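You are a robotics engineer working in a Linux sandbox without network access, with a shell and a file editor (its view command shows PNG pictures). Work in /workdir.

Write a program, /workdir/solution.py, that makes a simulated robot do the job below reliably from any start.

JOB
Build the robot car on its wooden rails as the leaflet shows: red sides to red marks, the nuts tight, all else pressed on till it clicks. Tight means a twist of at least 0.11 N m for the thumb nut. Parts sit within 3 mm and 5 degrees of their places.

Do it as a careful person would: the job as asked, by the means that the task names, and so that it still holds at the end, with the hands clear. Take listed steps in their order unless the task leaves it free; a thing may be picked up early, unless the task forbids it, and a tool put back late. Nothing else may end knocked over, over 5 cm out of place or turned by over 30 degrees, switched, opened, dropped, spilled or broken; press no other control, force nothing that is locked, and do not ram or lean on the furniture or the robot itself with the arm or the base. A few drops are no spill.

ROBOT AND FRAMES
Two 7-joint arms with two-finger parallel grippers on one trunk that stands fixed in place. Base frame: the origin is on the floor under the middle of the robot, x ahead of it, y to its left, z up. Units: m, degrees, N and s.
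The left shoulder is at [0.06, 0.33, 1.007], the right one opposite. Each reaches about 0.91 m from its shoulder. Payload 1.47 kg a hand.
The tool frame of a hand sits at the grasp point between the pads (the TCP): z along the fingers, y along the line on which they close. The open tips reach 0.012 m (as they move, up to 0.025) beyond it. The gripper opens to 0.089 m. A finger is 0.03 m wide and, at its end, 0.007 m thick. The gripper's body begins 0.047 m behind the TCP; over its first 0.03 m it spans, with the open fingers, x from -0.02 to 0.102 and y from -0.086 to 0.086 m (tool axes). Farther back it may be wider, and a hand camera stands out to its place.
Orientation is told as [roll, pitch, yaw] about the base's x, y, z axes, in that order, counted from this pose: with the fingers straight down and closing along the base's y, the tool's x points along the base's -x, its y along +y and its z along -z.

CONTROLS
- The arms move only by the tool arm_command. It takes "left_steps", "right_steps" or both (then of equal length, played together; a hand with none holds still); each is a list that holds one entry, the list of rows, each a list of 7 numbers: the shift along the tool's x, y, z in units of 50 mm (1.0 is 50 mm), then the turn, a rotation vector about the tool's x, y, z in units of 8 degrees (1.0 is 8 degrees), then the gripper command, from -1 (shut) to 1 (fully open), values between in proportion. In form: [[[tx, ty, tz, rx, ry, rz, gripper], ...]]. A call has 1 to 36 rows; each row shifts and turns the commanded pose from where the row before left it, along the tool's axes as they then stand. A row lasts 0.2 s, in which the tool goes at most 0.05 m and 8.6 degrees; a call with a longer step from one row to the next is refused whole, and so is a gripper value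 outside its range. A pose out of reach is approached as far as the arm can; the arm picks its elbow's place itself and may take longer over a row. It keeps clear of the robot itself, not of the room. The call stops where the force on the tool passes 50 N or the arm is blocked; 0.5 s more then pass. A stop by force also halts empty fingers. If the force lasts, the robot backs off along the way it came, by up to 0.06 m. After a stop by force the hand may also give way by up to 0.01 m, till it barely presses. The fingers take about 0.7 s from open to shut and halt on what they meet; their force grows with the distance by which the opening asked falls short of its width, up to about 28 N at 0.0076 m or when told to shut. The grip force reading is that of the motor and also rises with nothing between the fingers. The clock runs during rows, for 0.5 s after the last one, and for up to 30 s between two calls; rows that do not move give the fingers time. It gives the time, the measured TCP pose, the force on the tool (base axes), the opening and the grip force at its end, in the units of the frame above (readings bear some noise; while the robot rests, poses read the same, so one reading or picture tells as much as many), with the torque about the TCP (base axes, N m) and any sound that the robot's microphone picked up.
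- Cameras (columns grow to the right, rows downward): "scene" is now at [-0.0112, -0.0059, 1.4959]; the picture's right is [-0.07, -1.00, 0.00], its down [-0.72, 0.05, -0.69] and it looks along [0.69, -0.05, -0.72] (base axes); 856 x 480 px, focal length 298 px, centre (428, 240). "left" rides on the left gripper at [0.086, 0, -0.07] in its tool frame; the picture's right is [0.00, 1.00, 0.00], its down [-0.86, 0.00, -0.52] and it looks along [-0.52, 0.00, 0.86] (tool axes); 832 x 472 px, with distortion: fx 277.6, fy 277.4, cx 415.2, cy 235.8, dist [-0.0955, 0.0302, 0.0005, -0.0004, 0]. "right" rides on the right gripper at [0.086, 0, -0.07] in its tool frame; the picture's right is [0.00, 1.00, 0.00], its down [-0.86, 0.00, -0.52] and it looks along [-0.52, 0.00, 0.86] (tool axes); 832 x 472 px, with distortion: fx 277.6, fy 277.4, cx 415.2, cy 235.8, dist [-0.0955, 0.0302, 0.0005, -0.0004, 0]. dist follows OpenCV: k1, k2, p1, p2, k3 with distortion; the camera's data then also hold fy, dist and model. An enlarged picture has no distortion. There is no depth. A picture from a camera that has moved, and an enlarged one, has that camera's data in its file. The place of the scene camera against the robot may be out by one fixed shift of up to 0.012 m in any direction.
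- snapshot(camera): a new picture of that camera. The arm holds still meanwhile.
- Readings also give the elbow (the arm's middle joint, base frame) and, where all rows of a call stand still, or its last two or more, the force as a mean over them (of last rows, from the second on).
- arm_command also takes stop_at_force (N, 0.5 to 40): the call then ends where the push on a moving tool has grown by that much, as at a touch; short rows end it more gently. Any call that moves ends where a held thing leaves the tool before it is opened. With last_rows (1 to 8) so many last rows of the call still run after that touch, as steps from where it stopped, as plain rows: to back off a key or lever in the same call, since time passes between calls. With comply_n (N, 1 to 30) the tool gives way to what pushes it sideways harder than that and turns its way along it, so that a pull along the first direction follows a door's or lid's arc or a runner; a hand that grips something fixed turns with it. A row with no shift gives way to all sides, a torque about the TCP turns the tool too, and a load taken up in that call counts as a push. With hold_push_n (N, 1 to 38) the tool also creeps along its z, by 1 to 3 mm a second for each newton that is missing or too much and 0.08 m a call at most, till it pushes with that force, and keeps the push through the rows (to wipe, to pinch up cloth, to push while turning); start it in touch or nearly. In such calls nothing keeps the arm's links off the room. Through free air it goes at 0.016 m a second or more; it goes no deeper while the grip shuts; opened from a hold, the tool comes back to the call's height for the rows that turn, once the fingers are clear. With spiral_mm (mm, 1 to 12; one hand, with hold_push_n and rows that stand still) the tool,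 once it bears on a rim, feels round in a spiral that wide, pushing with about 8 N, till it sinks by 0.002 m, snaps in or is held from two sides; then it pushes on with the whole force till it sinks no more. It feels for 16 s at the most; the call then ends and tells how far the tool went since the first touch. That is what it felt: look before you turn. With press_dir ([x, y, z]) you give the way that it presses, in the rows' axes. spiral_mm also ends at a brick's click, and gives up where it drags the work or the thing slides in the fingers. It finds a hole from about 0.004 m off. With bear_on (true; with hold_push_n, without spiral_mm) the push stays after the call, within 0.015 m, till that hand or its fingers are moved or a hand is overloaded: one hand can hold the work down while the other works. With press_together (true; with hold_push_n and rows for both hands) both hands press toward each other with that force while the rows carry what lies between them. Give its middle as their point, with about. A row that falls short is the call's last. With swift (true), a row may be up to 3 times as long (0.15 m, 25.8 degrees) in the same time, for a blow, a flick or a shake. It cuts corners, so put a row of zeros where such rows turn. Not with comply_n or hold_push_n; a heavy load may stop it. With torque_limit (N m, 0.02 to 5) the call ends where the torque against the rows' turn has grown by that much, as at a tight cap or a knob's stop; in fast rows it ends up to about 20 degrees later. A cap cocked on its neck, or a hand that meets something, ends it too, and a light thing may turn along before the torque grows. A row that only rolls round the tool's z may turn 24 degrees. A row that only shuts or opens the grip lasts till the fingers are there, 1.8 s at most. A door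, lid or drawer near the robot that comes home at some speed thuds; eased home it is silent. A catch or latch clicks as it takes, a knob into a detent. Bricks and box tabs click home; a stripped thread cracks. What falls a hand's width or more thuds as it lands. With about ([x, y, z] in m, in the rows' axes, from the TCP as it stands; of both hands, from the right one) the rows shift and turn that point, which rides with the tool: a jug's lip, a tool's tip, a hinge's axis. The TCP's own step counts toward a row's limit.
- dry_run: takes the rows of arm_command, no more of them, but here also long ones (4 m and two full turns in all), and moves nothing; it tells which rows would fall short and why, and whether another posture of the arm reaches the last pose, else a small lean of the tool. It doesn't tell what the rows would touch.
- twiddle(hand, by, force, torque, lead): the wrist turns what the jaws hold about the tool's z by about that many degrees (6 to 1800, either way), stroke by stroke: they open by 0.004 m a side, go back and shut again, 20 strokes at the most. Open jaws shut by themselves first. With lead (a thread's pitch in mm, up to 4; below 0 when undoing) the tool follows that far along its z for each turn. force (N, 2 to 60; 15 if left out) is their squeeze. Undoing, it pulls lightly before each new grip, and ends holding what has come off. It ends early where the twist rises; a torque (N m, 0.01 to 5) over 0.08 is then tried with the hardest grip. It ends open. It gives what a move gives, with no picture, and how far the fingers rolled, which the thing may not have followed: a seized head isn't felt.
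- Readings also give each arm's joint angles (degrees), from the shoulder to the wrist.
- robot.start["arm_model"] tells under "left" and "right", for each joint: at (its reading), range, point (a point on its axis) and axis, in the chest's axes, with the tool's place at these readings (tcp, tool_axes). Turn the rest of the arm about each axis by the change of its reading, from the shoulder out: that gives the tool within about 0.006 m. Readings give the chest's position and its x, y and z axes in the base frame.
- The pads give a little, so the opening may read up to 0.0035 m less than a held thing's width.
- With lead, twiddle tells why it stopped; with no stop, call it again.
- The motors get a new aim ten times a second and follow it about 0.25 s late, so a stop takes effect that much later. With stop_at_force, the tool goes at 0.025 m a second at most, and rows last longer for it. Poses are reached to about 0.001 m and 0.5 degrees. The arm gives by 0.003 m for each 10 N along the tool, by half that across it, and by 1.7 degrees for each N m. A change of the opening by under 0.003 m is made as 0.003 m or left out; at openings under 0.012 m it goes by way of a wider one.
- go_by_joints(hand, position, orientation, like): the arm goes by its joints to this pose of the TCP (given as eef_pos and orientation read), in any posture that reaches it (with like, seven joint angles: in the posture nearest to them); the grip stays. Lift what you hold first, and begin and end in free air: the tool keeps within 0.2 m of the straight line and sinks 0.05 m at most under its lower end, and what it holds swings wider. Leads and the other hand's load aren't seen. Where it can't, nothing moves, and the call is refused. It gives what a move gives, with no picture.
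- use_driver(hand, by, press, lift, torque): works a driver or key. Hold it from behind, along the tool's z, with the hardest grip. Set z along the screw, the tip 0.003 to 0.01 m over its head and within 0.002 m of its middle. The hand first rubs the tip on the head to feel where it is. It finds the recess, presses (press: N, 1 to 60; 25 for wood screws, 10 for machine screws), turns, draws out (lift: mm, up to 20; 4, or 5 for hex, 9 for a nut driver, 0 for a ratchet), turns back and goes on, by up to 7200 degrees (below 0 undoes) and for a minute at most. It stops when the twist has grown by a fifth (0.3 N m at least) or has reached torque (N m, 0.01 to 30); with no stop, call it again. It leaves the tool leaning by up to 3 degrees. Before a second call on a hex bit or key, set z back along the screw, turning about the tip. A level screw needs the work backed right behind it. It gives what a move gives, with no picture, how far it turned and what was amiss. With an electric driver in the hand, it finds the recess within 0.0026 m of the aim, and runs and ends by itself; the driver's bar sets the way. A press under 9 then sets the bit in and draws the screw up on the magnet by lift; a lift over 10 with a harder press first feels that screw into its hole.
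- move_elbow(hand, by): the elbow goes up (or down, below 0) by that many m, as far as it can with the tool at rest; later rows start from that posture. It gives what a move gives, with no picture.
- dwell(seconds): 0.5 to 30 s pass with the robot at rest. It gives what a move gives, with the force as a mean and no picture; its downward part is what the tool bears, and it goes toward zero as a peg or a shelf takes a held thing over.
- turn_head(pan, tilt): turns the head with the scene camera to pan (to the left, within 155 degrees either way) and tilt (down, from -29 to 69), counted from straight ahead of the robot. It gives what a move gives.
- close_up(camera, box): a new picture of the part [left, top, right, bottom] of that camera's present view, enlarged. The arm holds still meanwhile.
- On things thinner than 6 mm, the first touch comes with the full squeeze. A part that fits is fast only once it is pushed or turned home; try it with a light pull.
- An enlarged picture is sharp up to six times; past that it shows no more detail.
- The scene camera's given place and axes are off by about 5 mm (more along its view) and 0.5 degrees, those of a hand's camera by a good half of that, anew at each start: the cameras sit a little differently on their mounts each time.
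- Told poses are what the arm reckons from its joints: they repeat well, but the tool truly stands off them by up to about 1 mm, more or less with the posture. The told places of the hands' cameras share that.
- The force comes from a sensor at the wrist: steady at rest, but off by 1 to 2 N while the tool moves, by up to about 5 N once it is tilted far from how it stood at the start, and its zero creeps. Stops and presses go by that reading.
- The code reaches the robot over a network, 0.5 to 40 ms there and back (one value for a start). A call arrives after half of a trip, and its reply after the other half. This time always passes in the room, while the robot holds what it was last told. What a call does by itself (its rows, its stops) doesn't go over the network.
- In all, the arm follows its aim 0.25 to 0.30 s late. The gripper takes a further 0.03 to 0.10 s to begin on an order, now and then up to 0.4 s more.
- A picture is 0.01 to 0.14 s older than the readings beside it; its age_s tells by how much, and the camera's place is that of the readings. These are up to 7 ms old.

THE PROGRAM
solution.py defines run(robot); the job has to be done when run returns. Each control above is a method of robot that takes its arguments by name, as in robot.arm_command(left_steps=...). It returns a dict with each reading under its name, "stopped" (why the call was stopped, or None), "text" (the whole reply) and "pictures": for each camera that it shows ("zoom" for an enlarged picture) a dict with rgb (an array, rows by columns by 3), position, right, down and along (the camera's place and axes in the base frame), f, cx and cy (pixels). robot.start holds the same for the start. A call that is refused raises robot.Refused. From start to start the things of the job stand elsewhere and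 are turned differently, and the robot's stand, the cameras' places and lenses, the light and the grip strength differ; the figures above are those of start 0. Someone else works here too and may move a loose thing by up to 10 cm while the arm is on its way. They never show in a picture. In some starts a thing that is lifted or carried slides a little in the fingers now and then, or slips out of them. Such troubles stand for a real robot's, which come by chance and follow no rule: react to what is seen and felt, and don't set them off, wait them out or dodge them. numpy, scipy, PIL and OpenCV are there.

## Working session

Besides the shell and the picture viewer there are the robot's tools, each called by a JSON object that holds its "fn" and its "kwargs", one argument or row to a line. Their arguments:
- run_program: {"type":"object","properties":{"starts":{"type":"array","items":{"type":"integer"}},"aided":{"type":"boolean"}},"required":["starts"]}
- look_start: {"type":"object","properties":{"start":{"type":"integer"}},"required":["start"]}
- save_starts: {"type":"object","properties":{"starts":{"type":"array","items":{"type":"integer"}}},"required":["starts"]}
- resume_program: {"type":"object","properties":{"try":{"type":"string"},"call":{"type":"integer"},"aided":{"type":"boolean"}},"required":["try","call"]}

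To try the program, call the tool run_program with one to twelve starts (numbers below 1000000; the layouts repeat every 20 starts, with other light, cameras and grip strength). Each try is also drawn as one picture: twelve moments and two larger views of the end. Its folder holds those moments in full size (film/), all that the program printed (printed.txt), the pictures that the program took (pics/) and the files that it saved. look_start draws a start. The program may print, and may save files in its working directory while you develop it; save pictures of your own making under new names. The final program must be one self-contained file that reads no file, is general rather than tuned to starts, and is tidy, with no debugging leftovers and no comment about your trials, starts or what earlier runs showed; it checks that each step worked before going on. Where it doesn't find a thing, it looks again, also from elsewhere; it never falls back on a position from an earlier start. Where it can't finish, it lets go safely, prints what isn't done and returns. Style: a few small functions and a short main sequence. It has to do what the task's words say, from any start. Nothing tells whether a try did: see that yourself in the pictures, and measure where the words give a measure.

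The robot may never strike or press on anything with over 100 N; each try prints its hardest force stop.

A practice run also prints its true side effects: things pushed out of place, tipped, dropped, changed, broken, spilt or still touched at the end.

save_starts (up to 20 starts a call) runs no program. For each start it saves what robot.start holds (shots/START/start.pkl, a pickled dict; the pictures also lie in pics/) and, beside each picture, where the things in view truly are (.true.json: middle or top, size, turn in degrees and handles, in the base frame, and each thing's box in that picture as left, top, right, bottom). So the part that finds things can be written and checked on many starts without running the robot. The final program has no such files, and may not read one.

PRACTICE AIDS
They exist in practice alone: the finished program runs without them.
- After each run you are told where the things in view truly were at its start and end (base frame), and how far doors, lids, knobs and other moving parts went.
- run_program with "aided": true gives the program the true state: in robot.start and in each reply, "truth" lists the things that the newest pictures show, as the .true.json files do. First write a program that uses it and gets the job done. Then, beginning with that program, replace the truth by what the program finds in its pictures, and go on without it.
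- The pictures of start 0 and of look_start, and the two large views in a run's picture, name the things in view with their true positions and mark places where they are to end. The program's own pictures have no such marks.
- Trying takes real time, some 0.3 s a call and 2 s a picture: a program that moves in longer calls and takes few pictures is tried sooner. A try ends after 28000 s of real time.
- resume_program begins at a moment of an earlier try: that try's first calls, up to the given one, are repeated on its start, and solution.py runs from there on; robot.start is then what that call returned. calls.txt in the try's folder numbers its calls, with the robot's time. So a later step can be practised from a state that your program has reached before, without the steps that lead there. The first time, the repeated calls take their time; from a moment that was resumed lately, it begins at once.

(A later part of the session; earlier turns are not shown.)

```bash
cd /workdir; cat src/geom.py src/see.py src/find.py src/hunt.py
```

```text
import functools
import itertools

import cv2
import numpy as np
from scipy.spatial import ConvexHull, cKDTree
from scipy.spatial.transform import Rotation

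# ---------------------------------------------------------------- poses (mm, degrees)

UP = np.array([0, 0, 1.0])
SIDES = (1, -1)


def shift(x=0.0, y=0.0, z=0.0):
    pose = np.eye(4)
    pose[:3, 3] = x, y, z
    return pose


def turn(x=0.0, y=0.0, z=0.0):
    """The pose turned by this rotation vector."""
    pose = np.eye(4)
    pose[:3, :3] = Rotation.from_rotvec([x, y, z], degrees=True).as_matrix()
    return pose


def inv(pose):
    return np.linalg.inv(pose)


def place(pose, points):
    return np.asarray(points, float) @ pose[:3, :3].T + pose[:3, 3]


def twist(pose):
    """A pose as six numbers: its shift and its rotation vector."""
    return np.r_[pose[:3, 3], Rotation.from_matrix(pose[:3, :3]).as_rotvec(degrees=True)]


def untwist(six):
    return shift(*six[:3]) @ turn(*six[3:])


def heading(pose):
    return np.degrees(np.arctan2(pose[1, 0], pose[0, 0]))


def leaning(lean, yaw=0.0):
    """Fingers down and leaning ahead, with the hand's camera on the side away from the robot."""
    return turn(z=yaw) @ turn(y=-lean) @ turn(x=180)


def sideways(side):
    """Fingers down and leaning ahead, one behind the other, with the camera to the left (1) or right (-1)."""
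    return turn(y=-25) @ leaning(0, 90 * side)


def lifted(pose, height):
    return shift(z=height) @ pose


def at_height(pose, height):
    return lifted(pose, height - pose[2, 3])


def level(pose):
    return shift(*pose[:3, 3]) @ turn(z=heading(pose))


def spins(axis, count=24):
    """Poses turned in even steps about an axis (0, 1, 2)."""
    return np.array([turn(*np.eye(3)[axis] * 360 * k / count) for k in range(count)])


def angle(a, b):
    """By how much poses are turned against each other."""
    return np.degrees(np.arccos(np.clip(((a * b)[..., :3, :3].sum(axis=(-2, -1)) - 1) / 2, -1, 1)))


def unit(vectors):
    return vectors / (np.linalg.norm(vectors, axis=-1, keepdims=True) + 1e-12)


# ---------------------------------------------------------------- shapes


class Solid:
    """A convex piece of a thing: the hull of some points, grown by a fillet."""

    def __init__(self, points, colour, fillet=0.0):
        self.points, self.colour, self.fillet = np.array(points, float), colour, fillet
        self.planes = np.unique(ConvexHull(self.points).equations.round(5), axis=0)
        self.planes[:, 3] -= fillet
        self.middle = self.points.mean(axis=0)
        self.radius = np.linalg.norm(self.points - self.middle, axis=1).max() + 2 * fillet

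    def moved(self, pose):
        return Solid(place(pose, self.points), self.colour, self.fillet)

    def depth(self, eye, rays):
        """How far each ray from the eye goes till it meets the solid."""
        way, depth = self.middle - eye, np.full(len(rays), np.inf)
        near = (rays @ way) ** 2 > way @ way - self.radius ** 2
        slope = np.float32(rays[near] @ self.planes[:, :3].T + 1e-12)
        far = np.float32(-self.planes[:, :3] @ eye - self.planes[:, 3]) / slope
        enter = (far * (slope < 0)).max(axis=1)
        leave = np.where(slope > 0, far, np.inf).min(axis=1)
        depth[near] = np.where(enter < leave, enter, np.inf)
        return depth

    def outline(self, eye, step):
        """Points along the outline as seen from the eye, and their outward normals."""
        look = unit(self.middle - eye)
        across = unit(np.cross(look, [0.83, 0.41, 0.37]))
        rays = self.points - eye
        flat = rays @ np.c_[across, np.cross(look, across)] / (rays @ look)[:, None]
        ring = cv2.convexHull(np.float32(flat * 1000), returnPoints=False)[:, 0]
        start, side = self.points[ring], self.points[np.roll(ring, -1)] - self.points[ring]
        normal = np.cross(side, unit(start - eye))
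        length = np.linalg.norm(normal, axis=1)
        ends = np.cumsum(length)
        at = np.arange(step / 2, ends[-1], step)
        k = np.searchsorted(ends, at)
        part = 1 - (ends[k] - at) / length[k]
        return start[k] + side[k] * part[:, None] + unit(normal[k]) * self.fillet, unit(normal[k])


def box(colour, x, y, z, fillet=0.0):
    """A box over these spans; one number stands for a span about the middle."""
    spans = [(-s / 2, s / 2) if np.isscalar(s) else sorted(s) for s in (x, y, z)]
    corners = itertools.product(*[(low + fillet, high - fillet) for low, high in spans])
    return Solid(list(corners), colour, fillet)


def rod(colour, axis, centre, *rings):
    """A turned piece along an axis (0, 1, 2) through centre; each ring is (place, diameter)."""
    angle = np.linspace(0, 2 * np.pi, 24 if rings[0][1] < 25 else 48, endpoint=False)
    circle = np.c_[np.cos(angle), np.sin(angle)] / 2
    return Solid(np.vstack([np.insert(centre + circle * width, axis, at, axis=1)
                            for at, width in rings]), colour)


def disc(colour, centre, height, width):
    return rod(colour, 2, centre, (height, width), (height + 0.05, width))


def tip_reach(gap):
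    """How far the finger tips stand beyond the TCP; the linkage swings them on an arc."""
    return np.sqrt(55 ** 2 - (gap / 2 - 9) ** 2) - 29.94


def fingers(gap):
    """Pads, finger plates and knuckles in the tool frame."""
    tip = tip_reach(gap)

    def slab(inner, outer, half, end, bevel):
        profile = (half, tip - 39), (half, end - bevel), (half - bevel, end)
        return [Solid([(e * x, s * (gap / 2 + y), z) for e in SIDES for y in (inner, outer)
                       for x, z in profile], 'finger') for s in SIDES]

    return (slab(0, 2, 14.7, tip - 1.35, 1.85) + slab(2, 7, 15.8, tip, 2.35)
            + slab(7, 14, 7.8, tip - 11.55, 0.01))


def linkage(gap):
    """Roughly what the links behind the fingers hide."""
    tip = tip_reach(gap)
    return [box('finger', 36, (s * (gap / 2 - 1), s * (gap / 2 + 40)), (tip - 80, tip - 33)) for s in SIDES]


# ---------------------------------------------------------------- seeing
# A thing in the scene is a pair: its solids and its pose.


class View:
    """An undistorted picture with its camera's pose."""

    def __init__(self, picture, correction=np.eye(4)):
        self.rgb, self.f = picture['rgb'], picture['f']
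        self.centre = np.array([picture['cx'], picture['cy']]) - 0.5
        self.size = np.array(self.rgb.shape[1::-1])
        self.told = shift(*1000 * np.asarray(picture['position']))
        axes = np.c_[picture['right'], picture['down'], picture['along']]
        self.told[:3, :3] = Rotation.from_matrix(axes).as_matrix()
        self.pose = self.told @ correction
        self.smooth = cv2.GaussianBlur(np.float32(self.rgb), (0, 0), 1.1)
        self.edge_maps = None

    def masks(self):
        return colour_masks(self)

    def layers(self):
        return np.float32([self.masks[c] if c != 'steel' else 0.7 + 0.3 * self.masks['grey'] for c in COLOURS])

    def pixels(self, points):
        seen = place(inv(self.pose), points)
        return seen[..., :2] / np.maximum(seen[..., 2:], 1) * self.f + self.centre

    def rays(self, pixels):
        """The rays through these pixels, each as two points."""
        ends = place(self.pose, np.c_[(pixels - self.centre) / self.f, np.ones(len(pixels))])
        return np.stack(np.broadcast_arrays(self.pose[:3, 3], ends), axis=1)

    def shows(self, points, margin=3):
        at = self.pixels(points)
        return ((at > margin) & (at < self.size - 1 - margin)).all(axis=-1)

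    def cover(self, things):
        """The pixels that these things take up."""
        mask = np.zeros(self.size[::-1], np.uint8)
        for solids, pose in things:
            for solid in solids:
                hull = cv2.convexHull(np.int32(self.pixels(place(pose, solid.points))))
                cv2.fillConvexPoly(mask, hull, 1)
        return mask

    def at(self, image, pixels, *layer):
        u, v = np.moveaxis(np.clip(pixels.round(), 0, self.size - 1).astype(int), -1, 0)
        return image[(*layer, v, u)]

    def edge_distance(self, pixels, angles):
        """Pixels to the nearest edge whose normal lies at about that angle."""
        if self.edge_maps is None:
            slopes = np.array([cv2.Sobel(self.smooth, cv2.CV_32F, *d) for d in ((1, 0), (0, 1))])
            strongest = (slopes ** 2).sum(axis=0).argmax(axis=-1)
            dx, dy = np.take_along_axis(slopes, strongest[None, ..., None], -1)[..., 0]
            edges = cv2.Canny(np.int16(dx), np.int16(dy), 20, 36, L2gradient=True) > 0
            self.edge_maps = np.array([
                cv2.distanceTransform(np.uint8(~edges | (abs(np.cos(np.arctan2(dy, dx) - a)) < 0.91)),
                                      cv2.DIST_L2, 3) for a in np.arange(8) * np.pi / 8])
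        return self.at(self.edge_maps, pixels, np.round(angles / np.pi * 8).astype(int) % 8)


def first_hit(things, eye, rays, skip=None):
    """The depth and the colour of what each ray meets first."""
    depth, colour = np.full(len(rays), np.inf), np.full(len(rays), 'mat', object)
    for solids, pose in things:
        own_eye, own_rays = place(inv(pose), eye), rays @ pose[:3, :3]
        for solid in solids:
            if solid is not skip:
                met = solid.depth(own_eye, own_rays)
                colour[met < depth] = solid.colour
                depth = np.minimum(met, depth)
    return depth, colour


def outlines(eye, step, solids, pose, others=()):
    """Points where the thing's outlines should show to the eye, their normals, and which are not of steel."""
    lines = [solid.outline(place(inv(pose), eye), step) for solid in solids]
    owner = np.concatenate([np.full(len(line[0]), k) for k, line in enumerate(lines)])
    points = place(pose, np.vstack([line[0] for line in lines]))
    normals = np.vstack([line[1] for line in lines]) @ pose[:3, :3].T
    colour = np.array([solid.colour for solid in solids], object)[owner]
    free = np.linalg.norm(points - eye, axis=1) - 0.6 - np.array([s.fillet for s in solids])[owner] / 2
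    keep = np.ones(len(points), bool)
    for aside in (-0.5, 0.5):
        rays = unit(points + aside * normals - eye)
        depth, behind = first_hit(others, eye, rays)
        for k, solid in enumerate(solids):
            met = np.where(owner == k, np.inf, first_hit([([solid], pose)], eye, rays)[0])
            behind[met < depth] = solid.colour
            depth = np.minimum(met, depth)
        keep &= depth > free
    keep &= behind != colour
    return points[keep], normals[keep], colour[keep] != 'steel'


def visible_edges(view, solids, pose, others):
    eye = view.pose[:3, 3]
    points, normals, keep = outlines(eye, max(0.8, 6 * np.linalg.norm(eye - pose[:3, 3]) / view.f), solids, pose, others)
    keep = (keep | (abs(pose[2, 2]) < 0.8)) & view.shows(points, 8)  # upright steel mirrors the ground
    return points[keep], normals[keep]


def edge_offsets(view, points, normals, reach):
    """How far along its normal the picture has an edge near each point (nan: none)."""
    sight = points - view.pose[:3, 3]
    pixel = np.linalg.norm(sight, axis=1).mean() / view.f
    count = int(2 * reach / pixel) + 3
    steps = np.arange(-count, count + 1) * pixel
    across = points[:, None] + normals[:, None] * steps[:, None]
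    along = 2 * pixel * unit(np.cross(normals, sight))[:, None]
    colours = sum(cv2.remap(view.smooth, np.float32(view.pixels(across + k * along)), None,
                            cv2.INTER_LINEAR, borderMode=cv2.BORDER_REPLICATE) for k in (-1, 0, 1)) / 3
    slope = np.linalg.norm(colours[:, 2:] - colours[:, :-2], axis=2) / 2
    before, middle, after = slope[:, :-2], slope[:, 1:-1], slope[:, 2:]
    peaks = np.where((middle > before) & (middle >= after) & (middle > 3), middle, 0)
    pick = np.arange(len(points)), (np.sqrt(peaks) * np.exp(-(steps[2:-2] / reach) ** 2 / 2)).argmax(axis=1)
    fine = (before - after)[pick] / (2 * (before + after - 2 * middle)[pick] - 1e-6)
    return np.where(peaks[pick] > 0, steps[2:-2][pick[1]] + pixel * fine, np.nan)


def search(view, points, normals, axes, slack):
    """The twist about these axes, of about the size of slack, that lays the points on edges best."""
    pick = np.linspace(0, len(points) - 1, min(len(points), 200)).astype(int)
    points, normals = points[pick], normals[pick]
    flat = view.pixels(points + normals) - view.pixels(points)
    angles, scale = np.arctan2(flat[:, 1], flat[:, 0]), np.linalg.norm(flat, axis=1)
    own, dice = place(inv(axes), points), np.random.default_rng(0)
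    tries = dice.uniform(-2, 2, (2500, 6)) * slack * dice.uniform(0.1, 1, (2500, 1)) ** 0.5
    for spread in (0.3, 0.15, 0.07, 0):
        turns = Rotation.from_rotvec(tries[:, 3:], degrees=True).as_matrix()
        moved = place(axes, own @ turns.transpose(0, 2, 1) + tries[:, None, :3])
        miss = np.minimum(view.edge_distance(view.pixels(moved), angles) / scale, 1.5).mean(axis=1)
        best = tries[np.argsort(miss + 0.005 * ((tries / slack) ** 2).sum(axis=1))[:20]]
        tries = np.vstack([best, np.repeat(best, 40, axis=0) + dice.normal(0, spread, (800, 6)) * slack])
    return best[0]


def fit(view, solids, pose, slack, others=(), axes=None):
    """Fit a thing's outlines to the picture. Gives its pose and the share of outline that was found.

    slack tells how far off the given pose may be (mm, degrees) along and about the axes.
    """
    axes = pose if axes is None else axes
    slack, start, found = np.array(slack, float), inv(axes) @ pose, 0.0
    points, normals = visible_edges(view, solids, pose, others)
    if len(points) < 12:
        return pose, found
    six = search(view, points, normals, axes, slack)
    coarse = max(1, np.linalg.norm(points - view.pose[:3, 3], axis=1).mean() / view.f / 0.35)
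    for reach in coarse * np.array([0.9, 0.6, 0.4, 0.3, 0.3]):
        pose = axes @ untwist(six) @ start
        points, normals = visible_edges(view, solids, pose, others)
        if len(points) < 12:
            return pose, 0.0
        offsets = edge_offsets(view, points, normals, reach)
        found, seen = np.mean(abs(offsets) < 0.35 * coarse), np.isfinite(offsets)
        arms, ways = place(inv(axes), points[seen]) - six[:3], normals[seen] @ axes[:3, :3]
        slopes = np.c_[ways, np.radians(np.cross(arms, ways))]
        weighted = slopes.T / (1 + (offsets[seen] / reach / 0.4) ** 2) / 0.25 ** 2
        six = six + np.linalg.solve(weighted @ slopes + np.diag(slack ** -2),
                                    weighted @ offsets[seen] - six / slack ** 2)
    DEV.fitted(view, points, offsets)  # dev
    return axes @ untwist(six) @ start, found


COLOURS = ['red', 'orange', 'yellow', 'green', 'blue', 'white', 'grey', 'black', 'hole', 'brass', 'spokes', 'steel']


def colour_masks(view):
    """For each colour of the kit, the pixels that may show it. The mat sets the white balance."""
    red, green, blue = np.moveaxis(view.smooth, -1, 0)
    mat = view.smooth[(blue > 1.3 * red) & (blue < 2.3 * red) & (blue > 1.1 * green)]
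    gain = np.array([86, 116, 146]) / np.median(mat, axis=0) if len(mat) > 5000 else 1
    hue, pure, light = cv2.split(cv2.cvtColor(np.float32(view.smooth * gain / 255), cv2.COLOR_RGB2HSV))

    def tint(middle, spread, least, most=1.0):
        return (abs((hue - middle + 180) % 360 - 180) < spread) & (pure > least) & (pure <= most)

    masks = {'red': tint(355, 22, 0.25), 'orange': tint(27, 12, 0.52), 'yellow': tint(60, 16, 0.3),
             'green': tint(135, 38, 0.22), 'blue': tint(222, 12, 0.53),
             'white': (pure < 0.22) & (light > 0.33), 'grey': (pure < 0.22) & (light > 0.18),
             'black': (pure < 0.3) & (light < 0.47) | (light < 0.2),
             'hole': light < cv2.morphologyEx(light, cv2.MORPH_CLOSE, np.ones((25, 25))) - 0.12,
             'mat': tint(208, 14, 0.27, 0.62), 'wood': tint(38, 9, 0.25, 0.56)}
    masks['brass'] = masks['white'] | tint(60, 30, 0.2)
    masks['spokes'] = masks['yellow'] | masks['black']
    return {colour: np.uint8(mask) if colour in ('white', 'grey', 'brass', 'black')
            else cv2.dilate(np.uint8(mask), np.ones((3, 3))) for colour, mask in masks.items()}


DICE = np.random.default_rng(0)
WAYS = unit(np.array([(np.sqrt(1 - z * z) * np.cos(2.39996 * k), np.sqrt(1 - z * z) * np.sin(2.39996 * k), z)
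                      for k, z in enumerate(np.linspace(-1, 1, 300))]))


class Shape:
    """Some solids, and how they look from all round."""

    def __init__(self, solids, trim=()):
        self.solids = [*solids, *trim]  # trim is seen, but neither bears the thing nor is gripped
        points = np.vstack([solid.points + solid.fillet * way for solid in solids for way in (*np.eye(3), *-np.eye(3))])
        self.size, self.centre = np.ptp(points, axis=0), (points.min(axis=0) + points.max(axis=0)) / 2
        self.hull = points[ConvexHull(points).vertices]

    @functools.cache
    def look(self, way):
        """From one of the WAYS: eight groups of points of one colour each, and points on the outlines."""
        eye, radius = self.centre + 220 * WAYS[way], np.linalg.norm(self.size) / 2
        across = unit(np.cross(WAYS[way], [0.83, 0.41, 0.37]))
        grid = np.mgrid[-1:1:48j, -1:1:48j].reshape(2, -1).T * radius
        rays = unit(self.centre + grid @ [across, np.cross(WAYS[way], across)] - eye)
        depth, colour = first_hit([(self.solids, np.eye(4))], eye, rays)
        names, areas = np.unique(colour[colour != 'mat'], return_counts=True)
        shares = np.cumsum(areas ** 0.5) / np.sum(areas ** 0.5)
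        names = names[np.searchsorted(shares, np.arange(0.5, 8) / 8)]
        picks = np.array([DICE.choice(np.flatnonzero(colour == name), 10) for name in names]).ravel()
        points, normals, dull = outlines(eye, radius / 20, self.solids, np.eye(4))
        some = np.flatnonzero(dull | (abs(WAYS[way, 2]) < 0.7))
        some = some[np.linspace(0, len(some) - 1, 60).astype(int)]
        return (np.vstack([eye + rays[picks] * depth[picks, None], points[some], (points + normals)[some]]),
                np.repeat([COLOURS.index(name) for name in names], 10))

    def likeness(self, view, poses, blur):
        """How well the picture shows the shape at each of these poses, from 0 to 1."""
        eyes = ((view.pose[:3, 3] - poses[:, :3, 3])[:, None] @ poses[:, :3, :3])[:, 0]
        ways, which = np.unique(((eyes - self.centre) @ WAYS.T).argmax(axis=1), return_inverse=True)
        points, colours = (np.array(part)[which] for part in zip(*map(self.look, ways)))
        seen = inv(view.pose) @ poses
        seen = np.float32(points) @ np.float32(seen[:, :3, :3].transpose(0, 2, 1)) + np.float32(seen[:, None, :3, 3])
        patches, edges, beside = np.split(seen[..., :2] / seen[..., 2:] * view.f + np.float32(view.centre), [80, 140], axis=1)
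        shares = view.at(view.layers, patches, colours).reshape(-1, 8, 10).mean(axis=2)
        normals = beside - edges
        misses = view.edge_distance(edges, np.arctan2(normals[..., 1], normals[..., 0]))
        misses = np.minimum(misses / (1.3 + blur * np.linalg.norm(normals, axis=2)), 1)
        DEV.parts = np.exp(np.log(shares + 0.2).mean(axis=1)) - 0.2, 1 - misses.mean(axis=1)  # dev
        return (np.exp(np.log(shares + 0.2).mean(axis=1)) - 0.2) * (1 - misses.mean(axis=1))

    def lowest(self, poses):
        return (poses[..., 2, :3] @ self.hull.T).min(axis=-1) + poses[..., 2, 3]

    def jiggled(self, poses, spread):
        """The poses, shifted and turned about the shape's centre by chance."""
        sixes = DICE.normal(size=(len(poses), 6)) * spread
        moved, centres = poses.copy(), poses[:, :3] @ [*self.centre, 1]
        moved[:, :3, :3] = Rotation.from_rotvec(sixes[:, 3:], degrees=True).as_matrix() @ poses[:, :3, :3]
        moved[:, :3, 3] = centres + sixes[:, :3] - moved[:, :3, :3] @ self.centre
        return moved

    def hunt(self, views, rays, turns, floors, spread):
        """Let a swarm of poses climb to the best likeness; gives that likeness and that pose.

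        The swarm starts with these turns on the rays, which are pairs of points. Its lowest points
        stay between the two floors.
        """
        def rate(poses, step):
            lowest = self.lowest(poses)
            poses[:, 2, 3] += np.clip(lowest, *floors) - lowest
            return np.mean([self.likeness(view, poses, 0.5 + 4 * step) for view in views], axis=0)

        poses, (eyes, ends) = turns @ shift(*-self.centre), DICE.choice(rays, len(turns)).swapaxes(0, 1)
        heights = DICE.uniform(*floors, len(poses)) - self.lowest(poses)
        poses[:, :3, 3] += eyes + (ends - eyes) * ((heights - eyes[:, 2]) / (ends - eyes)[:, 2])[:, None]
        for step in np.geomspace(1, 0.06, 8):
            scores = rate(poses, step)
            for _ in range(5):
                tries = self.jiggled(poses, step * np.array(spread) * DICE.uniform(0.2, 1, (len(poses), 1)))
                rated = rate(tries, step)
                poses[rated > scores], scores = tries[rated > scores], np.maximum(rated, scores)
            order = np.argsort(-scores)
            poses = poses[np.r_[order[:len(poses) // 3], order[:len(poses) // 6 + 1], np.repeat(order[:3], 10)]]
        return scores.max(), poses[0]


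def chance_turns(count, lies=None):
    """Turns by chance: any, or else those that only swing one of these lies about the vertical."""
    turns = np.tile(np.eye(4), (count, 1, 1))
    if lies is None:
        turns[:, :3, :3] = Rotation.from_quat(DICE.normal(size=(count, 4))).as_matrix()
        return turns
    turns[:, :3, :3] = Rotation.from_rotvec(DICE.uniform(-np.pi, np.pi, (count, 1)) * UP).as_matrix()
    return turns @ DICE.choice(lies, count)


def patches(view, colour, least):
    """For each patch of this colour that has at least so many pixels, the rays through them."""
    mask = cv2.morphologyEx(view.masks[colour] & ~view.cover(view.hand), cv2.MORPH_OPEN, np.ones((4, 4)))
    count, labels, stats, _ = cv2.connectedComponentsWithStats(mask)
    return [view.rays(np.argwhere(labels == k)[:, ::-1]) for k in range(1, count) if stats[k, 4] > least]


def guess(views, kind, rays, mat, fallen, effort=1):
    """Such a part on these rays: as it was laid out or else, if it may have fallen, lying on the mat
    or anyhow. Gives the likeness, with an allowance for what is usual, the pose and the shape."""
    size = 2 + kind.size.max() / 12
    flat, free = [size, size, 0, 0, 0, 20], [size, size, size, 20, 20, 20]
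    ways = [(0.12, kind.laid_out, chance_turns(200 * effort, [np.eye(4)]), [mat + kind.rest] * 2, flat),
            (0.06, kind, chance_turns(300 * effort, kind.lies), [mat] * 2, flat),
            (0, kind, chance_turns(800 * effort), [mat - 2, mat + 85], free)]
    found = []
    for allowance, shape, *swarm in ways if fallen else ways[:1]:
        score, pose = shape.hunt(views, rays, *swarm)
        found.append((score + allowance, pose, shape))
    DEV.guess = [round(float(f[0]), 2) for f in found]  # dev
    return max(found, key=lambda hit: hit[0])
```

```bash
cd /workdir; cat src/kit.py src/hand.py
```

```text
# ---------------------------------------------------------------- the kit
# Every thing is drawn as it sits on the car: x from the headlights to the motors, z up.

STUDS = [(81, 38), (81, -38), (-47, 45), (-47, -45)]
RAILS = 33  # from the mat to the chassis' top

CHASSIS = [box('orange', 182, 110, (-0.2, 0)),
           box('black', (-29.8, -4.2), 62.7, (0, 11)), box('red', (-29.5, -4.4), (-37.6, -31.4), (0, 0.2)),
           box('black', (-41.4, -37.4), 22.2, (0, 8.5)), box('red', (-66.6, -62.6), 22.2, (0, 8.5)),
           box('black', (-91, -77.5), 36, (0, 9))]
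for _s in SIDES:
    CHASSIS += [box('black', (68.5, 71.5), (26 * _s, 44 * _s), (0, 8), 0.8),
                box('black', (55.1, 67.1), (22.1 * _s, 25.1 * _s), (0, 8), 0.8),
                box('black', (1.6, 4.6), (28 * _s, 42 * _s), (0, 8), 0.8),
                box('black', (30.6, 47.6), (17.1 * _s, 25.1 * _s), (0, 9)),
                box('black', (30.6, 47.6), (44.9 * _s, 52.9 * _s), (0, 9))]
for _stud in STUDS:
    CHASSIS += [rod('steel', 2, _stud, (0, 4), (39, 4)), rod('white', 2, _stud, (39, 4), (49, 4), (50, 2))]


LIES = np.array([turn(), turn(x=180), turn(x=90), turn(x=-90), turn(y=90), turn(y=-90)])


class Kind(Shape):
    """A sort of part: its shape, how it rests on the mat, and how it is held and set in."""

    def __init__(self, name, solids, width, tips, depth, trim=(), stand=(), rest=0, alike=spins(2, 1), back=UP,
                 clicks=True, peek=(0, 0)):
        super().__init__(solids, trim)
        self.name = name
        self.width = width  # between the pads
        self.grasps = np.array(tips) @ shift(z=-tip_reach(width))  # the tool's usual poses in the part's frame
        self.depth = depth  # from its first touch with the car to its seat
        self.laid_out = Shape([*solids, *stand]) if stand else self  # with what it stands in at first
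        self.rest = rest  # how high over the mat it then lies
        self.alike = alike  # the turns after which it is the same again
        self.back = np.array(back)  # the side from which it goes on
        self.clicks = clicks
        self.peek = peek  # how far aside it has to be held for the camera to see its place
        self.colour = next(solid.colour for solid in solids if solid.colour != 'steel')
        self.body = solids
        self.weight = np.average([s.middle for s in solids], 0, [ConvexHull(s.points).volume for s in solids])
        self.lies = np.array([lie for lie in LIES if self.steady(lie)])

    def steady(self, lie):
        """Whether it stays as it is put on the mat."""
        points = place(lie, self.hull - self.weight)
        low = points[:, 2].min()
        foot = points[points[:, 2] < low + 2.2, :2]
        return np.r_[foot.max(axis=0), -foot.min(axis=0)].min() > -0.18 * low


def tips_at(x, z, lean=25):
    """The middle of the finger tips. The hand leans, for it does not reach the car pointing down;
    to reach farther, it leans more about the tips' lower corner."""
    return [shift(x, 0, z) @ leaning(lean) @ shift(-15) @ turn(y=more) @ shift(15) for more in (0, 8, 16)]


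def motor(name, side):
    axis = (0, 11.2)
    return Kind(name, [box('yellow', 37, 19, (0, 22.4), 2),
                       rod('yellow', 0, axis, (-18.5, 19), (-25.4, 19)),
                       rod('steel', 0, axis, (-25.4, 19), (-39.3, 19)),
                       rod('black', 0, axis, (-39.3, 17.6), (-44.5, 17.6)),
                       rod('white', 1, (7.5, 11.2), (9.5 * side, 5.4), (19 * side, 5.4), (20 * side, 3.9))],
                19, tips_at(-3, 16.7), depth=9, clicks=False)


def wheel(name, side):
    tyre = (-13, 50.2), (-11.1, 57.8), (-6.8, 62.1), (6.8, 62.1), (11.1, 57.8), (13, 50.2)
    return Kind(name, [rod('black', 1, (0, 0), *tyre), rod('yellow', 1, (0, 0), (-13 * side, 12), (-25 * side, 12))]
                + [rod('spokes', 1, (0, 0), (13.05 * s, 48), (13.1 * s, 48)) for s in SIDES],
                62, [shift(y=5 * side) @ turn(y=-more) @ sideways(side) @ shift(z=7) for more in (0, 8, 16)],
                depth=11.5, alike=spins(1), back=(0, side, 0))


LEFT_MOTOR, RIGHT_MOTOR = motor('left motor', 1), motor('right motor', -1)
LEFT_WHEEL, RIGHT_WHEEL = wheel('left wheel', 1), wheel('right wheel', -1)
STRAP = Kind('strap', [box('white', 12, 30.9, (21.6, 25), 0.9)]
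             + [box('white', 12, (12.4 * s, 15.4 * s), (0, 21.6)) for s in SIDES],
             31, tips_at(8, 18.5), depth=8, alike=spins(2, 2))
PACK = Kind('power pack', [box('green', 18.9, (-19.9, 27.9), (0, 28), 1.5),
                           box('red', 18.9, (-27.9, -20), (0, 28), 1.5), box('white', (-9.55, -9.5), (-15.8, 23.8), (9, 24.3))],
            56, tips_at(6, 19), depth=9)
DRIVER = Kind('motor driver', [box('green', 28, 42, (7.8, 9.3)), box('red', (-14, -11.45), 42, (9.3, 9.35)),
                               box('black', (-5.1, 8.9), 22, (9.3, 24.4))]
              + [box('steel', (12.3 * s, 12.9 * s), 18.5, (0, 7.8)) for s in SIDES]
              + [box('blue', 11, (14.1 * s, 20.5 * s), (9.3, 18.5), 0.5) for s in SIDES],
              42, tips_at(6, 8.8, 20), depth=5.2)
LIGHTS = Kind('headlight bar', [box('black', 9.9, 76, (7, 23), 1.9), box('black', 6, 30, (0, 7))]
              + [rod('white', 0, (y, 15), (-5, 9.6), (-8.3, 9.6)) for y in (-28, -14, 14, 28)],
              76, tips_at(7, 16), depth=7, stand=[box('black', 18.1, 44.1, (-2, 7))])
SPACER = Kind('spacer', [rod('steel', 2, (0, 0), (0, 12), (35.7, 12)),
                         rod('white', 2, (0, 0), (35.7, 11.8), (36, 11.2)), disc('hole', (0, 0), 36, 4.6),
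                         disc('white', (0, 0), -0.05, 11.6), disc('hole', (0, 0), -0.1, 4.6)],
              12, tips_at(8, 31, 30), depth=50, clicks=False,
              alike=np.vstack([spins(2), shift(z=36) @ turn(x=180) @ spins(2)]))
DECK = Kind('upper deck', [box('blue', 148, 108, (2.5, 3)), box('black', (-37.8, 13.8), 30.6, (3, 15)),
                           box('black', (41.5, 54.5), 13, (3, 14))]
            + [disc('hole', (x - 17, y), 3, 4.45) for x, y in STUDS],
            30.6, tips_at(4, 10.8), depth=14, rest=14.5, clicks=False, peek=(-70, 0))
NUT = Kind('thumb nut', [rod('steel', 2, (0, 0), (0, 18), (11.7, 18)), disc('brass', (0, 0), 11.7, 18),
                         disc('brass', (0, 0), -0.05, 18), disc('hole', (0, 0), 11.8, 4.65)],
           18.5, tips_at(10, 10.2, 32), depth=11, alike=spins(2), clicks=False,
           trim=[rod('steel', 2, (0, 0), (-4, 8.5), (0, 8.5)), disc('brass', (0, 0), -4.05, 8.5),
                 disc('hole', (0, 0), -4.15, 4.65)])
RECEIVER = Kind('receiver', [box('grey', 44.9, 24, (0, 21), 2.1), box('white', 34, 16, (21, 21.05))],
                24, tips_at(6, 18), depth=10, alike=spins(2, 2))
ANTENNA = Kind('antenna', [rod('black', 2, (0, 0), (0, 11), (15.5, 11), (19, 8.5)),
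                           rod('black', 2, (0, 0), (19, 8.5), (64, 7)), rod('brass', 2, (0, 0), (-9, 4.8), (0, 4.8)),
                           rod('red', 2, (0, 0), (63.8, 7.3), (68.2, 7.3)),
                           rod('black', 2, (0, 0), (68.2, 7), (71.5, 7), (74.8, 4.1))],
               8, tips_at(7, 27, 28), depth=9, stand=[box('black', 24, 24, (-11, 0))], alike=spins(2),
               peek=(0, -30))


# ---------------------------------------------------------------- the hands

MOUNT = shift(86, 0, -70) @ turn(-24.4, -24.41, 87.55)  # a hand's camera in its tool frame, as told
OPEN = 89


class Trouble(Exception):
    """A step that did not work."""


def fell_short(reply):
    return any('out of reach' in key for key in reply)


class Hand:
    """One arm with its gripper and camera."""

    def __init__(self, robot, name, readings):
        self.robot, self.name, self.readings = robot, name, readings
        self.side = 1 if name == 'left' else -1
        self.lens, self.model = robot.start['pictures'][name], robot.start['arm_model'][name]
        self.shoulder = np.array([60, 330 * self.side, 1007])
        self.opening = OPEN
        self.part, self.held = None, None  # what it holds, and that thing's pose in the tool frame
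        self.clicks = 0
        self.correction = np.eye(4)  # from the told camera to the true one
        self.bias = np.zeros(3)  # of the TCP's reading against the steadier place of the camera
        self.aim, self.looks = self.pose, 0  # the commanded pose, and how many pictures bear it out

    def read(self, what):
        return np.array(self.readings[f'{self.name}_{what}'])

    @property
    def pose(self):
        pose = shift(*1000 * self.read('eef_pos') + self.bias)
        pose[:3, :3] = (Rotation.from_euler('xyz', self.read('orientation'), degrees=True).as_matrix()
                        @ np.diag([-1, 1, -1]))
        return pose

    @property
    def gap(self):
        return 1000 * float(self.read('finger_gap'))

    @property
    def holding(self):
        return self.read('grip_force') > 8 and self.gap > self.opening + 3

    def rows(self, poses, openings=None):
        """The rows that lead from the commanded pose through these poses."""
        steps = [twist(inv(a) @ b) for a, b in zip([self.aim, *poses], poses)]
        return [[*map(float, six[:3] / 50), *map(float, six[3:] / 8), float(2 * opening / OPEN - 1)]
                for six, opening in zip(steps, openings or itertools.repeat(self.opening))]

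    def play(self, poses, openings=None, **options):
        """Run through the poses, a row each, and keep track of the commanded pose."""
        for first in range(0, len(poses), 36):
            way = [self.aim, *poses[first:first + 36]]
            rows = self.rows(way[1:], openings and openings[first:])
            reply = self.robot.arm_command(**{self.name + '_steps': [rows]}, **options)
            self.readings.update(reply)
            DEV.reply(self, reply, options)  # dev
            self.aim = way[-1]
            self.clicks += any(sound in str(reply.get('heard')) for sound in ('snap', 'click'))
            if 'lies on the row' in str(reply['stopped']):
                fine = [a @ untwist(k / 20 * twist(inv(a) @ b)) for a, b in zip(way, way[1:]) for k in range(21)]
                self.aim = min(fine, key=lambda pose: np.linalg.norm(twist(inv(pose) @ self.pose)))
            elif reply['stopped'] or fell_short(reply) or 'hold_push_n' in options:
                self.aim, self.looks = self.pose, 0
            if 'left the tool' in str(reply['stopped']):
                raise Trouble('the part has slipped out of the fingers')
            if reply['stopped'] or fell_short(reply):
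                self.looks = 0
                break
        return reply

    def way(self, poses, stride=45.0, swing=7.5):
        """Even steps along the straight lines through these poses."""
        way = []
        for start, end in zip([self.aim, *poses], poses):
            six = twist(inv(start) @ end)
            count = int(np.ceil(max(np.linalg.norm(six[:3]) / stride, np.linalg.norm(six[3:]) / swing)))
            way += [start @ untwist(six * (k + 1) / count) for k in range(count)]
        return way

    def move(self, *poses, stride=45.0, settle=0, **options):
        if np.linalg.norm((poses[-1] - self.aim)[:3, 3]) > 100:
            self.looks = 0
        return self.play(self.way(poses, stride) + [poses[-1]] * settle or [self.aim], **options)

    def go(self, *poses, **options):
        """A move that has to reach its end."""
        reply = self.move(*poses, **options)
        if reply['stopped'] or fell_short(reply):
            raise Trouble(reply['stopped'] or f'the {self.name} arm does not reach that far')

    def reaches(self, poses):
        reply = self.robot.dry_run(**{self.name + '_steps': [self.rows(poses)]})
        return 'every row is in reach' in reply['text']

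    def press(self, way, force, poses=None, **options):
        """Push with this force along a way in the base frame."""
        way = [float(v) for v in self.aim[:3, :3].T @ unit(np.array(way, float))]
        self.play(poses or [self.aim] * 6, hold_push_n=force, press_dir=way, **options)

    def grip(self, opening):
        self.opening = min(opening, OPEN)
        self.play([self.aim] * 2)

    def look(self, centre, radius):
        """An enlarged picture that shows this much about a point."""
        x, y, depth = place(inv(self.aim @ MOUNT @ self.correction), centre)
        lens, spread = self.lens, (x * x + y * y) / depth ** 2
        scale = lens['f'] * (1 + lens['dist'][0] * spread + lens['dist'][1] * spread ** 2) / depth
        size = np.array(lens['rgb'].shape[1::-1])
        half = np.clip(radius * lens['f'] / depth / size[1], 1 / 12, 1 / 2) * size
        middle = np.clip([lens['cx'] + x * scale, lens['cy'] + y * scale], half, size - half)
        reply = self.robot.close_up(camera=self.name, box=[int(v) for v in (*middle - half, *middle + half)])
        view = View(reply['pictures']['zoom'], self.correction)
        view.tool = view.told @ inv(MOUNT)
        view.hand = [(fingers(self.gap) + linkage(self.gap), view.tool)]
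        self.looks += 1
        DEV.drift = twist(inv(self.aim) @ view.tool)  # dev
        self.bias += (view.tool - self.pose)[:3, 3] / min(self.looks, 3)
        self.aim = self.aim @ untwist(twist(inv(self.aim) @ view.tool) / min(self.looks, 3))
        DEV.view(self, view)  # dev
        return view

    def turn_round(self):
        """Roll the wrist, the way its last joint allows, till the camera is on the far side."""
        sense = np.sign(np.dot(self.model['axis'][6], self.model['tool_axes'][2]))
        angle, joint = twist(inv(self.aim) @ leaning(0))[5], self.read('joint angles')[6]
        angle = min((angle - 360, angle, angle + 360), key=lambda a: abs(joint + sense * a))
        self.play([self.aim @ turn(z=angle * k / 12) for k in range(1, 13)])

    def calibrate(self):
        """Find where the camera truly sits, from its picture of the fingers."""
        for opening, slack in (60, 4), (24, 0.5):
            self.grip(opening)
            view = self.look(place(self.aim, [0, 0, 8]), 27)
            seen, found = fit(view, fingers(self.gap), view.tool, [slack] * 3 + [0.15] * 3,
                              [(linkage(self.gap), view.tool)])
            self.correction = inv(MOUNT) @ inv(seen) @ view.pose
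            DEV.log('calibrate', self.name, twist(self.correction), found)  # dev
```

```bash
cd /workdir; cat src/plan.py src/dev.py build.py dev/go.py
```

```text
# ---------------------------------------------------------------- choosing how to take a part

GAPE = 10  # by how much the fingers stand wider than the part


@functools.cache
def pinches(kind):
    """All ways to pinch the part: the tool's poses in its frame, the widths, and how poor each hold is."""
    radius, cell = np.linalg.norm(kind.size) / 2, max(1.2, kind.size.max() / 60)
    span = np.arange(-radius, radius, cell)
    grid = np.array([(x, 0, z) for x in span for z in span])
    tips = np.array([(x, z) for x in np.arange(-radius - 8, radius + 9, 3 * cell) for z in span])
    poses, widths, costs = [], [], []
    for frame in shift(*kind.centre) @ np.array([turn(), turn(z=90), turn(x=90)]):
        out = np.array([5000 - first_hit([(kind.body, np.eye(4))], eye, unit(place(frame, grid) - eye))[0]
                        for eye in place(frame, [(0, 5000, 0), (0, -5000, 0)])])
        cells, out = place(frame, grid[np.isfinite(out).all(axis=0)]), out[:, None, np.isfinite(out).all(axis=0)]
        for hand in frame @ spins(1):
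            flat = place(inv(hand), cells)[:, ::2]
            across, ahead = abs(flat[:, 0] - tips[:, :1]), flat[:, 1] - tips[:, 1:]
            faces = np.where((across < 17.5) & (ahead < 1.5), out, -99).max(axis=2)
            touch = (across < 14) & (ahead < -2) & (ahead > -36) & (out > faces[..., None] - 0.7).all(axis=0)
            area, width = touch.sum(axis=1) * cell ** 2, faces.sum(axis=0)
            for k in np.flatnonzero((area > 10) & (width < 78) & ~((across < 32) & (ahead < -62)).any(axis=1)):
                pose = hand @ shift(tips[k, 0], (faces[0, k] - faces[1, k]) / 2, tips[k, 1] - tip_reach(width[k]))
                lever = np.linalg.norm(flat[touch[k]].mean(axis=0) - place(inv(hand), kind.weight)[::2])
                poses += [pose, pose * [-1, -1, 1, 1]]
                widths += [width[k]] * 2
                costs += [0.8 * np.exp(-area[k] / 40) + lever / 60] * 2
    return np.array(poses), np.array(widths), np.array(costs)


def hand_boxes(width):
    """The room that the hand takes to grip this width: middles and half sizes in the tool frame."""
    tip, half = tip_reach(width), (width + GAPE) / 2
    boxes = [(-13.5, 13.5, half + 7, -20, tip), (-15.8, 15.8, half + 7, -20, tip - 2.3),
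             (-8, 8, half + 14, -20, tip - 11.5), (-18, 18, half + 28, -47, tip - 33),
             (-28, 28, 86, -82, -47), (-56, 40, 50, -290, -82), (0, 108, 22, -100, -60)]
    x0, x1, y, z0, z1 = np.moveaxis([np.broadcast_arrays(*row, tip)[:5] for row in boxes], 0, -1)
    return np.stack([x0 + x1, 0 * y, z0 + z1], -1) / 2, np.stack([x1 - x0, 2 * y, z1 - z0], -1) / 2


def hand_lowest(poses, widths):
    middles, halves = hand_boxes(widths)
    up = poses[..., None, 2, :3]
    return (middles * up - halves * abs(up)).sum(axis=-1).min(axis=-1) + poses[..., 2, 3]


def hand_gaps(pose, width, points):
    """How far each point stays outside the hand."""
    middles, halves = hand_boxes(width)
    return (abs(place(inv(pose), points)[:, None] - middles) - halves).max(axis=2).min(axis=1)


def strain(hand, poses, widths, mat):
    """How awkward these poses are for the hand; infinite where it can't be there."""
    x, y, z = np.einsum('nij,ni->jn', poses[:, :3, :3], hand.shoulder - 70 * UP - poses[:, :3, 3])
    stretch = np.hypot(np.hypot(x, y) - 76, z + 247)
    turned, wrist = angle(poses, leaning(25)), poses[:, 1, 3] - 247 * poses[:, 1, 2]
    possible = ((stretch < 643) & (turned < 115) & (poses[:, 2, 2] < -0.1) & (abs(poses[:, 2, 1]) < 0.7)
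                & (abs(wrist) < 420) & (hand.side * wrist > -150) & (hand_lowest(poses, widths) > mat + 0.8))
    return np.where(possible, 0.6 * (turned / 110) ** 2 + np.maximum(stretch - 600, 0) / 300, np.inf)


def shell(solids):
    """Points on the top and the sides of some solids, as if they reached down to the mat."""
    eye, grid = 5000 * UP, np.dstack([*np.mgrid[-100:101:2.5, -90:91:2.5], np.zeros((81, 73))])
    tops = np.fmax(5000 - first_hit([(solids, np.eye(4))], eye, unit(grid.reshape(-1, 3) - eye))[0], -RAILS)
    tops = tops.reshape(grid.shape[:2])
    feet = np.maximum(cv2.erode(tops, np.ones((3, 3))) - 1, 2 - RAILS)
    return np.vstack([(grid + (tops - drop)[..., None] * UP)[tops - drop > feet] for drop in range(0, 170, 5)])


def clutter(views, known, car):
    """Points over the mat where no picture shows a free line of sight, other than through known things."""
    ground = np.array([(x, y, -RAILS) for x in range(-200, 160, 4) for y in range(-440, 441, 4)])
    covers = [cv2.dilate(view.cover(known + view.hand), np.ones((3, 3)), iterations=int(view.f / 250)) for view in views]
    points = []
    for height in 5, 14, 23, 33, 47, 61:
        level, votes = place(car, ground + height * UP), []
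        for view, cover in zip(views, covers):
            free = view.masks['mat'] | view.masks['wood'] * (height > 10) | ~view.masks['black'] & (height > 40)
            pixels = view.pixels(level)
            votes.append(np.where(view.shows(level) & (view.at(cover, pixels) == 0), view.at(free, pixels), -1.0))
        points.append(level[np.max(votes, axis=0) == 0])
    return np.vstack(points)


def unfitness(kind, pose):
    """How much handling a part that lies like this needs till it stands the right way round."""
    turns = pose @ kind.alike
    ahead = np.where(turns[:, 2, 2] > 0.9, turns[:, 0, 0], turns[:, 0, 2])
    return np.min(3 * np.round(np.arccos(turns[:, 2, 2].clip(-1, 1)) / np.pi * 2, 2) + np.arccos(ahead.clip(-1, 1)) / 2)


class Planner:
    """Chooses a hand and a hold for a loose part: one that sets it on the car if there is any,
    else one that puts it down on the mat in a better way."""

    def __init__(self, kind, pose, seat, mat, car_points, clutter_points, failed):
        self.kind, self.pose, self.seat, self.mat, self.failed = kind, pose, seat, mat, failed
        self.points, self.hard = np.vstack([car_points, clutter_points]), len(car_points)
        self.tree = cKDTree(self.points)

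    def crowding(self, pose, width):
        """How much is in the hand's way; infinite where it would meet the car."""
        near = np.array(self.tree.query_ball_point(place(pose, [0, 0, -60]), 135), int)
        gaps = hand_gaps(pose, width, self.points[near])
        if (gaps[near < self.hard] < 0.7).any():
            return np.inf
        return 0.25 * np.sqrt(np.clip(1 - gaps / 3, 0, 1).sum())

    def holds(self, hand, grasps, widths, costs):
        """Those of the grasps that the hand can take, as arrays: part's pose, grasp, width, cost."""
        poses = np.repeat(self.pose @ self.kind.alike, len(grasps), axis=0)
        picks = DICE.permutation(len(poses))[:60000]
        poses, picks = poses[picks], picks % len(grasps)
        grasps, widths = grasps[picks], widths[picks]
        costs, good = costs[picks] + strain(hand, poses @ grasps, widths, self.mat), []
        for k in np.flatnonzero(costs < np.inf)[:4000]:
            tool = poses[k] @ grasps[k]
            costs[k] += self.crowding(tool, widths[k])
            costs[k] += 1.5 * sum(np.linalg.norm(twist(inv(old) @ tool) * [1, 1, 1, .4, .4, .4]) < 10 for old in self.failed)
            good += [k] * (costs[k] < np.inf).item()
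            if len(good) == 1500:
                break
        return poses[good], grasps[good], widths[good], costs[good]

    def places(self, hand):
        """Poses for the part on roomy spots of the mat, with their costs."""
        def cost(spot):
            tools = np.array([shift(*spot + 35 * UP) @ leaning(lean) for lean in (-25, 0, 65)])
            room = self.tree.query(spot + 5 * UP)[0] - self.kind.size.max() / 2
            return (np.sum(np.minimum([self.crowding(tool, 50) for tool in tools], 4) / 8)
                    + np.minimum(strain(hand, tools, 50, self.mat - 20), 1).sum() / 2 + max(25 - room, 0) / 10
                    + np.linalg.norm(spot - self.pose[:3, 3]) / 1500 + np.linalg.norm(spot - self.seat[:3, 3]) / 1000)

        spots = [np.array([x, hand.side * y, self.mat]) for x in range(500, 800, 20) for y in range(-100, 380, 20)]
        for price, spot in sorted(((cost(spot), spot) for spot in spots), key=lambda pair: pair[0])[:4:3]:
            for pose in (shift(*spot) @ spins(2)[:, None] @ self.kind.lies @ shift(*-self.kind.centre)).reshape(-1, 4, 4):
                yield lifted(pose, self.mat - self.kind.lowest(pose)), 1.2 + price + unfitness(self.kind, pose)

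    def moves(self, hand, holds, goals, usual=False):
        """The best pairs of a hold and a goal, each as: cost, hand, part's pose, grasp, width, goal."""
        poses, grasps, widths, costs = holds
        goals = list(goals) if len(poses) else []
        table = np.array([price + costs + strain(hand, goal @ grasps, widths, self.mat) for goal, price in goals])
        for j, k in zip(*np.unravel_index(np.argsort(table, axis=None)[:200], (len(goals), len(poses)))):
            cost = table[j, k] + (0 if usual else self.crowding(goals[j][0] @ grasps[k], widths[k]))
            if cost < np.inf:
                yield cost, hand, poses[k], grasps[k], widths[k], goals[j][0]

    def best(self, hands):
        kind, count = self.kind, len(self.kind.grasps)
        usual = kind.grasps, np.full(count, float(kind.width)), 0.15 * np.arange(count)
        moves = [move for hand in hands for move in self.moves(hand, self.holds(hand, *usual), [(self.seat, 0)], True)]
        if min((move[0] for move in moves), default=np.inf) > 1.4:
            for hand in hands:
                holds = self.holds(hand, *pinches(kind))
                moves += self.moves(hand, holds, self.places(hand))
                moves += self.moves(hand, holds, [(self.seat, 2.5)] * bool(kind.back[2] and kind.clicks))
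        for cost, hand, pose, grasp, width, goal in sorted(moves, key=lambda move: move[0])[:60:3]:
            start, end = pose @ grasp, goal @ grasp
            DEV.log('  plan', hand.name, cost, 'w', width, 'at', DEV.tool(start), 'to', 'seat' if goal is self.seat else (place(goal, kind.centre)[:2], DEV.lie(goal)), DEV.tool(end), len(moves))  # dev
            if hand.reaches(hand.way([lifted(start, 70), start, lifted(start, 70), lifted(end, 60), end], 150, 30)):
                return hand, pose, grasp, width, goal
        raise Trouble(f'there is no way to take the {kind.name}')
import time, pickle
from PIL import Image
np.set_printoptions(precision=2, suppress=True, linewidth=200)
class DEV:
    n = 0; last = None; clock = 0; quiet = False; t0 = time.time(); lines = []
    @staticmethod
    def log(*a):
        with open('log.txt', 'a') as f: print(f'[{DEV.clock:.0f}]', *[np.round(x, 2) if isinstance(x, float) else x for x in a], file=f)
    @staticmethod
    def reply(hand, r, options):
        DEV.clock = r['clock']
        extra = {k: v for k, v in r.items() if not k.startswith(('left_', 'right_', 'chest', 'head', 'text', 'pict', 'clock', 'stopped', 'truth', 'arm_model')) and 'joints allow' not in k and 'so far' not in k}
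        if ('hold_push_n' in options or 'torque_limit' in options or extra or r['stopped']) and not DEV.quiet:
            DEV.log('   ', hand.name[0], {k: v for k, v in options.items() if k not in ('press_dir', 'about')}, hand.pose[:3, 3], 'F', hand.read('wrist_force'), 'T', hand.read('wrist_torque'), 'gap', hand.gap, (r['stopped'] or '')[8:75], extra)
    @staticmethod
    def view(hand, view):
        DEV.n += 1; view.n = DEV.n; view.marks = view.rgb.copy()
        pickle.dump(dict(jpg=cv2.imencode('.png', view.rgb)[1], f=view.f, centre=view.centre, told=view.told, pose=view.pose, gap=getattr(hand, 'gap', 0), hand=getattr(hand, 'name', 'scene')), open(f'v{view.n:03d}.pkl', 'wb'))
    @staticmethod
    def fitted(view, points, offsets):
        if not hasattr(view, 'marks'): return
        for (u, v), o in zip(view.pixels(points), offsets):
            cv2.circle(view.marks, (int(round(u)), int(round(v))), 1, (255, 0, 255) if abs(o) < .35 else (0, 255, 0), -1)
        if hasattr(view, 'n'): Image.fromarray(view.marks).save(f'v{view.n:03d}.jpg', quality=88)
    @staticmethod
    def tool(p):
        lean = np.degrees(np.arctan2(p[2, 0], -p[2, 2])); yaw = np.degrees(np.arctan2(p[0, 1], -p[1, 1]))
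        return f'({p[0, 3]:.0f},{p[1, 3]:.0f},{p[2, 3]:.0f} lean {lean:.0f} yaw {yaw:.0f} roll {np.degrees(np.arcsin(p[2, 1])):.0f})'
    @staticmethod
    def lie(p):
        k = abs(p[2, :3]).argmax(); a = (k + 1) % 3 if k != 2 else 0; a = 2 if k != 2 else 0
        return f'up {"+" if p[2, k] > 0 else "-"}{"xyz"[k]} tilt {np.degrees(np.arccos(min(1, abs(p[2, k])))):.0f} {"xyz"[a]}@{np.degrees(np.arctan2(p[1, a], p[0, a])):.0f}'
    @staticmethod
    def drawn(view, shape, pose):
        for u, w in view.pixels(outlines(view.pose[:3, 3], np.linalg.norm(shape.size) / 80, shape.solids, pose)[0]): cv2.circle(view.marks, (int(u), int(w)), 1, (255, 0, 255), -1)
        Image.fromarray(view.marks).save(f'v{view.n:03d}.jpg', quality=88)
    carry = None; skip_screw = False; press = {}; calls = 0; first = 0; last_step = 99; state = None; hook = None
    @staticmethod
    def save(job, k):
        st = dict(call=DEV.calls, car=job.car.tolist(), hands={s: dict(correction=h.correction.tolist(), opening=h.opening, bias=h.bias.tolist(), aim=h.aim.tolist(), lens={a: h.lens[a] for a in ('f', 'cx', 'cy', 'dist')}, model=h.model) for s, h in zip(SIDES, job.hands)}, extra=getattr(job, 'dev_extra', None))
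        pickle.dump(st, open(f'state{k}.pkl', 'wb'))
        DEV.log(f'=== {k} call {DEV.calls} wall {time.time() - DEV.t0:.0f}')
class Counting:
    def __init__(self, robot):
        self.robot, self.Refused, self.start = robot, robot.Refused, dict(robot.start)
    def __getattr__(self, name):
        def call(**kw):
            DEV.calls += 1
            return getattr(self.robot, name)(**kw)
        return call
def run(robot):
    robot = Counting(robot)
    st = DEV.state
    if st:
        DEV.calls = st['call']
        robot.start['pictures'] = {n: dict(st['hands'][s]['lens'], rgb=np.zeros((472, 832, 3))) for s, n in ((1, 'left'), (-1, 'right'))}
        robot.start['arm_model'] = {n: st['hands'][s]['model'] for s, n in ((1, 'left'), (-1, 'right'))}
        if 'left_eef_pos' not in robot.start: robot.start.update({k: v for k, v in robot.dwell(seconds=0.5).items() if k != 'pictures'})
    job = Job(robot)
    if st:
        job.car = np.array(st['car'])
        for s, h in zip(SIDES, job.hands):
            h.correction, h.opening, h.bias = np.array(st['hands'][s]['correction']), st['hands'][s]['opening'], np.array(st['hands'][s]['bias'])
            h.aim = np.array(st['hands'][s].get('aim', h.pose))
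        for kind, seat in STEPS[:DEV.first]: job.add(kind, seat)
    else:
        job.get_ready()
    if DEV.hook: return DEV.hook(job)
    try:
        for k, (kind, seat) in enumerate(STEPS):
            if DEV.first <= k:
                DEV.save(job, k)
                if k > DEV.last_step: break
                job.do(kind, seat)
    except Trouble as t:
        print('FAILED', k, kind.name, t); DEV.log('FAILED', k, kind.name, t)
import sys,re
final='final' in sys.argv
names=['geom','see','find','hunt','kit','hand','plan','job']
extra=[a for a in sys.argv[1:] if a!='final']
src=''.join(open(f'src/{n}.py').read() for n in names)
if final: src=''.join(l for l in src.splitlines(True) if not l.rstrip().endswith('# dev'))
else: src+='\n\n'+open('src/dev.py').read()+''.join('\n\n'+open(e).read() for e in extra)
open('solution.py','w').write(src)
compile(src,'solution.py','exec')
# usage: go.py LAST [rundir FIRST] [extra.py ...]  -> builds solution.py for a (resumed) dev run
import sys,pickle,subprocess
a=[x for x in sys.argv[1:] if not x.endswith('.py')]; extra=[x for x in sys.argv[1:] if x.endswith('.py')]
s=f'DEV.last_step = {a[0]}\n'
if len(a)>1:
    st=pickle.load(open(f'runs/{a[1]}/state{a[2]}.pkl','rb'))
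    s+=f'from numpy import array\nDEV.first = {int(a[2].rstrip("abcdefgh"))}\nDEV.state = {st!r}\n'
    print('resume',a[1],'call',st['call'])
open('/tmp/x_go.py','w').write(s)
subprocess.run(['python3','build.py','/tmp/x_go.py',*extra])
```

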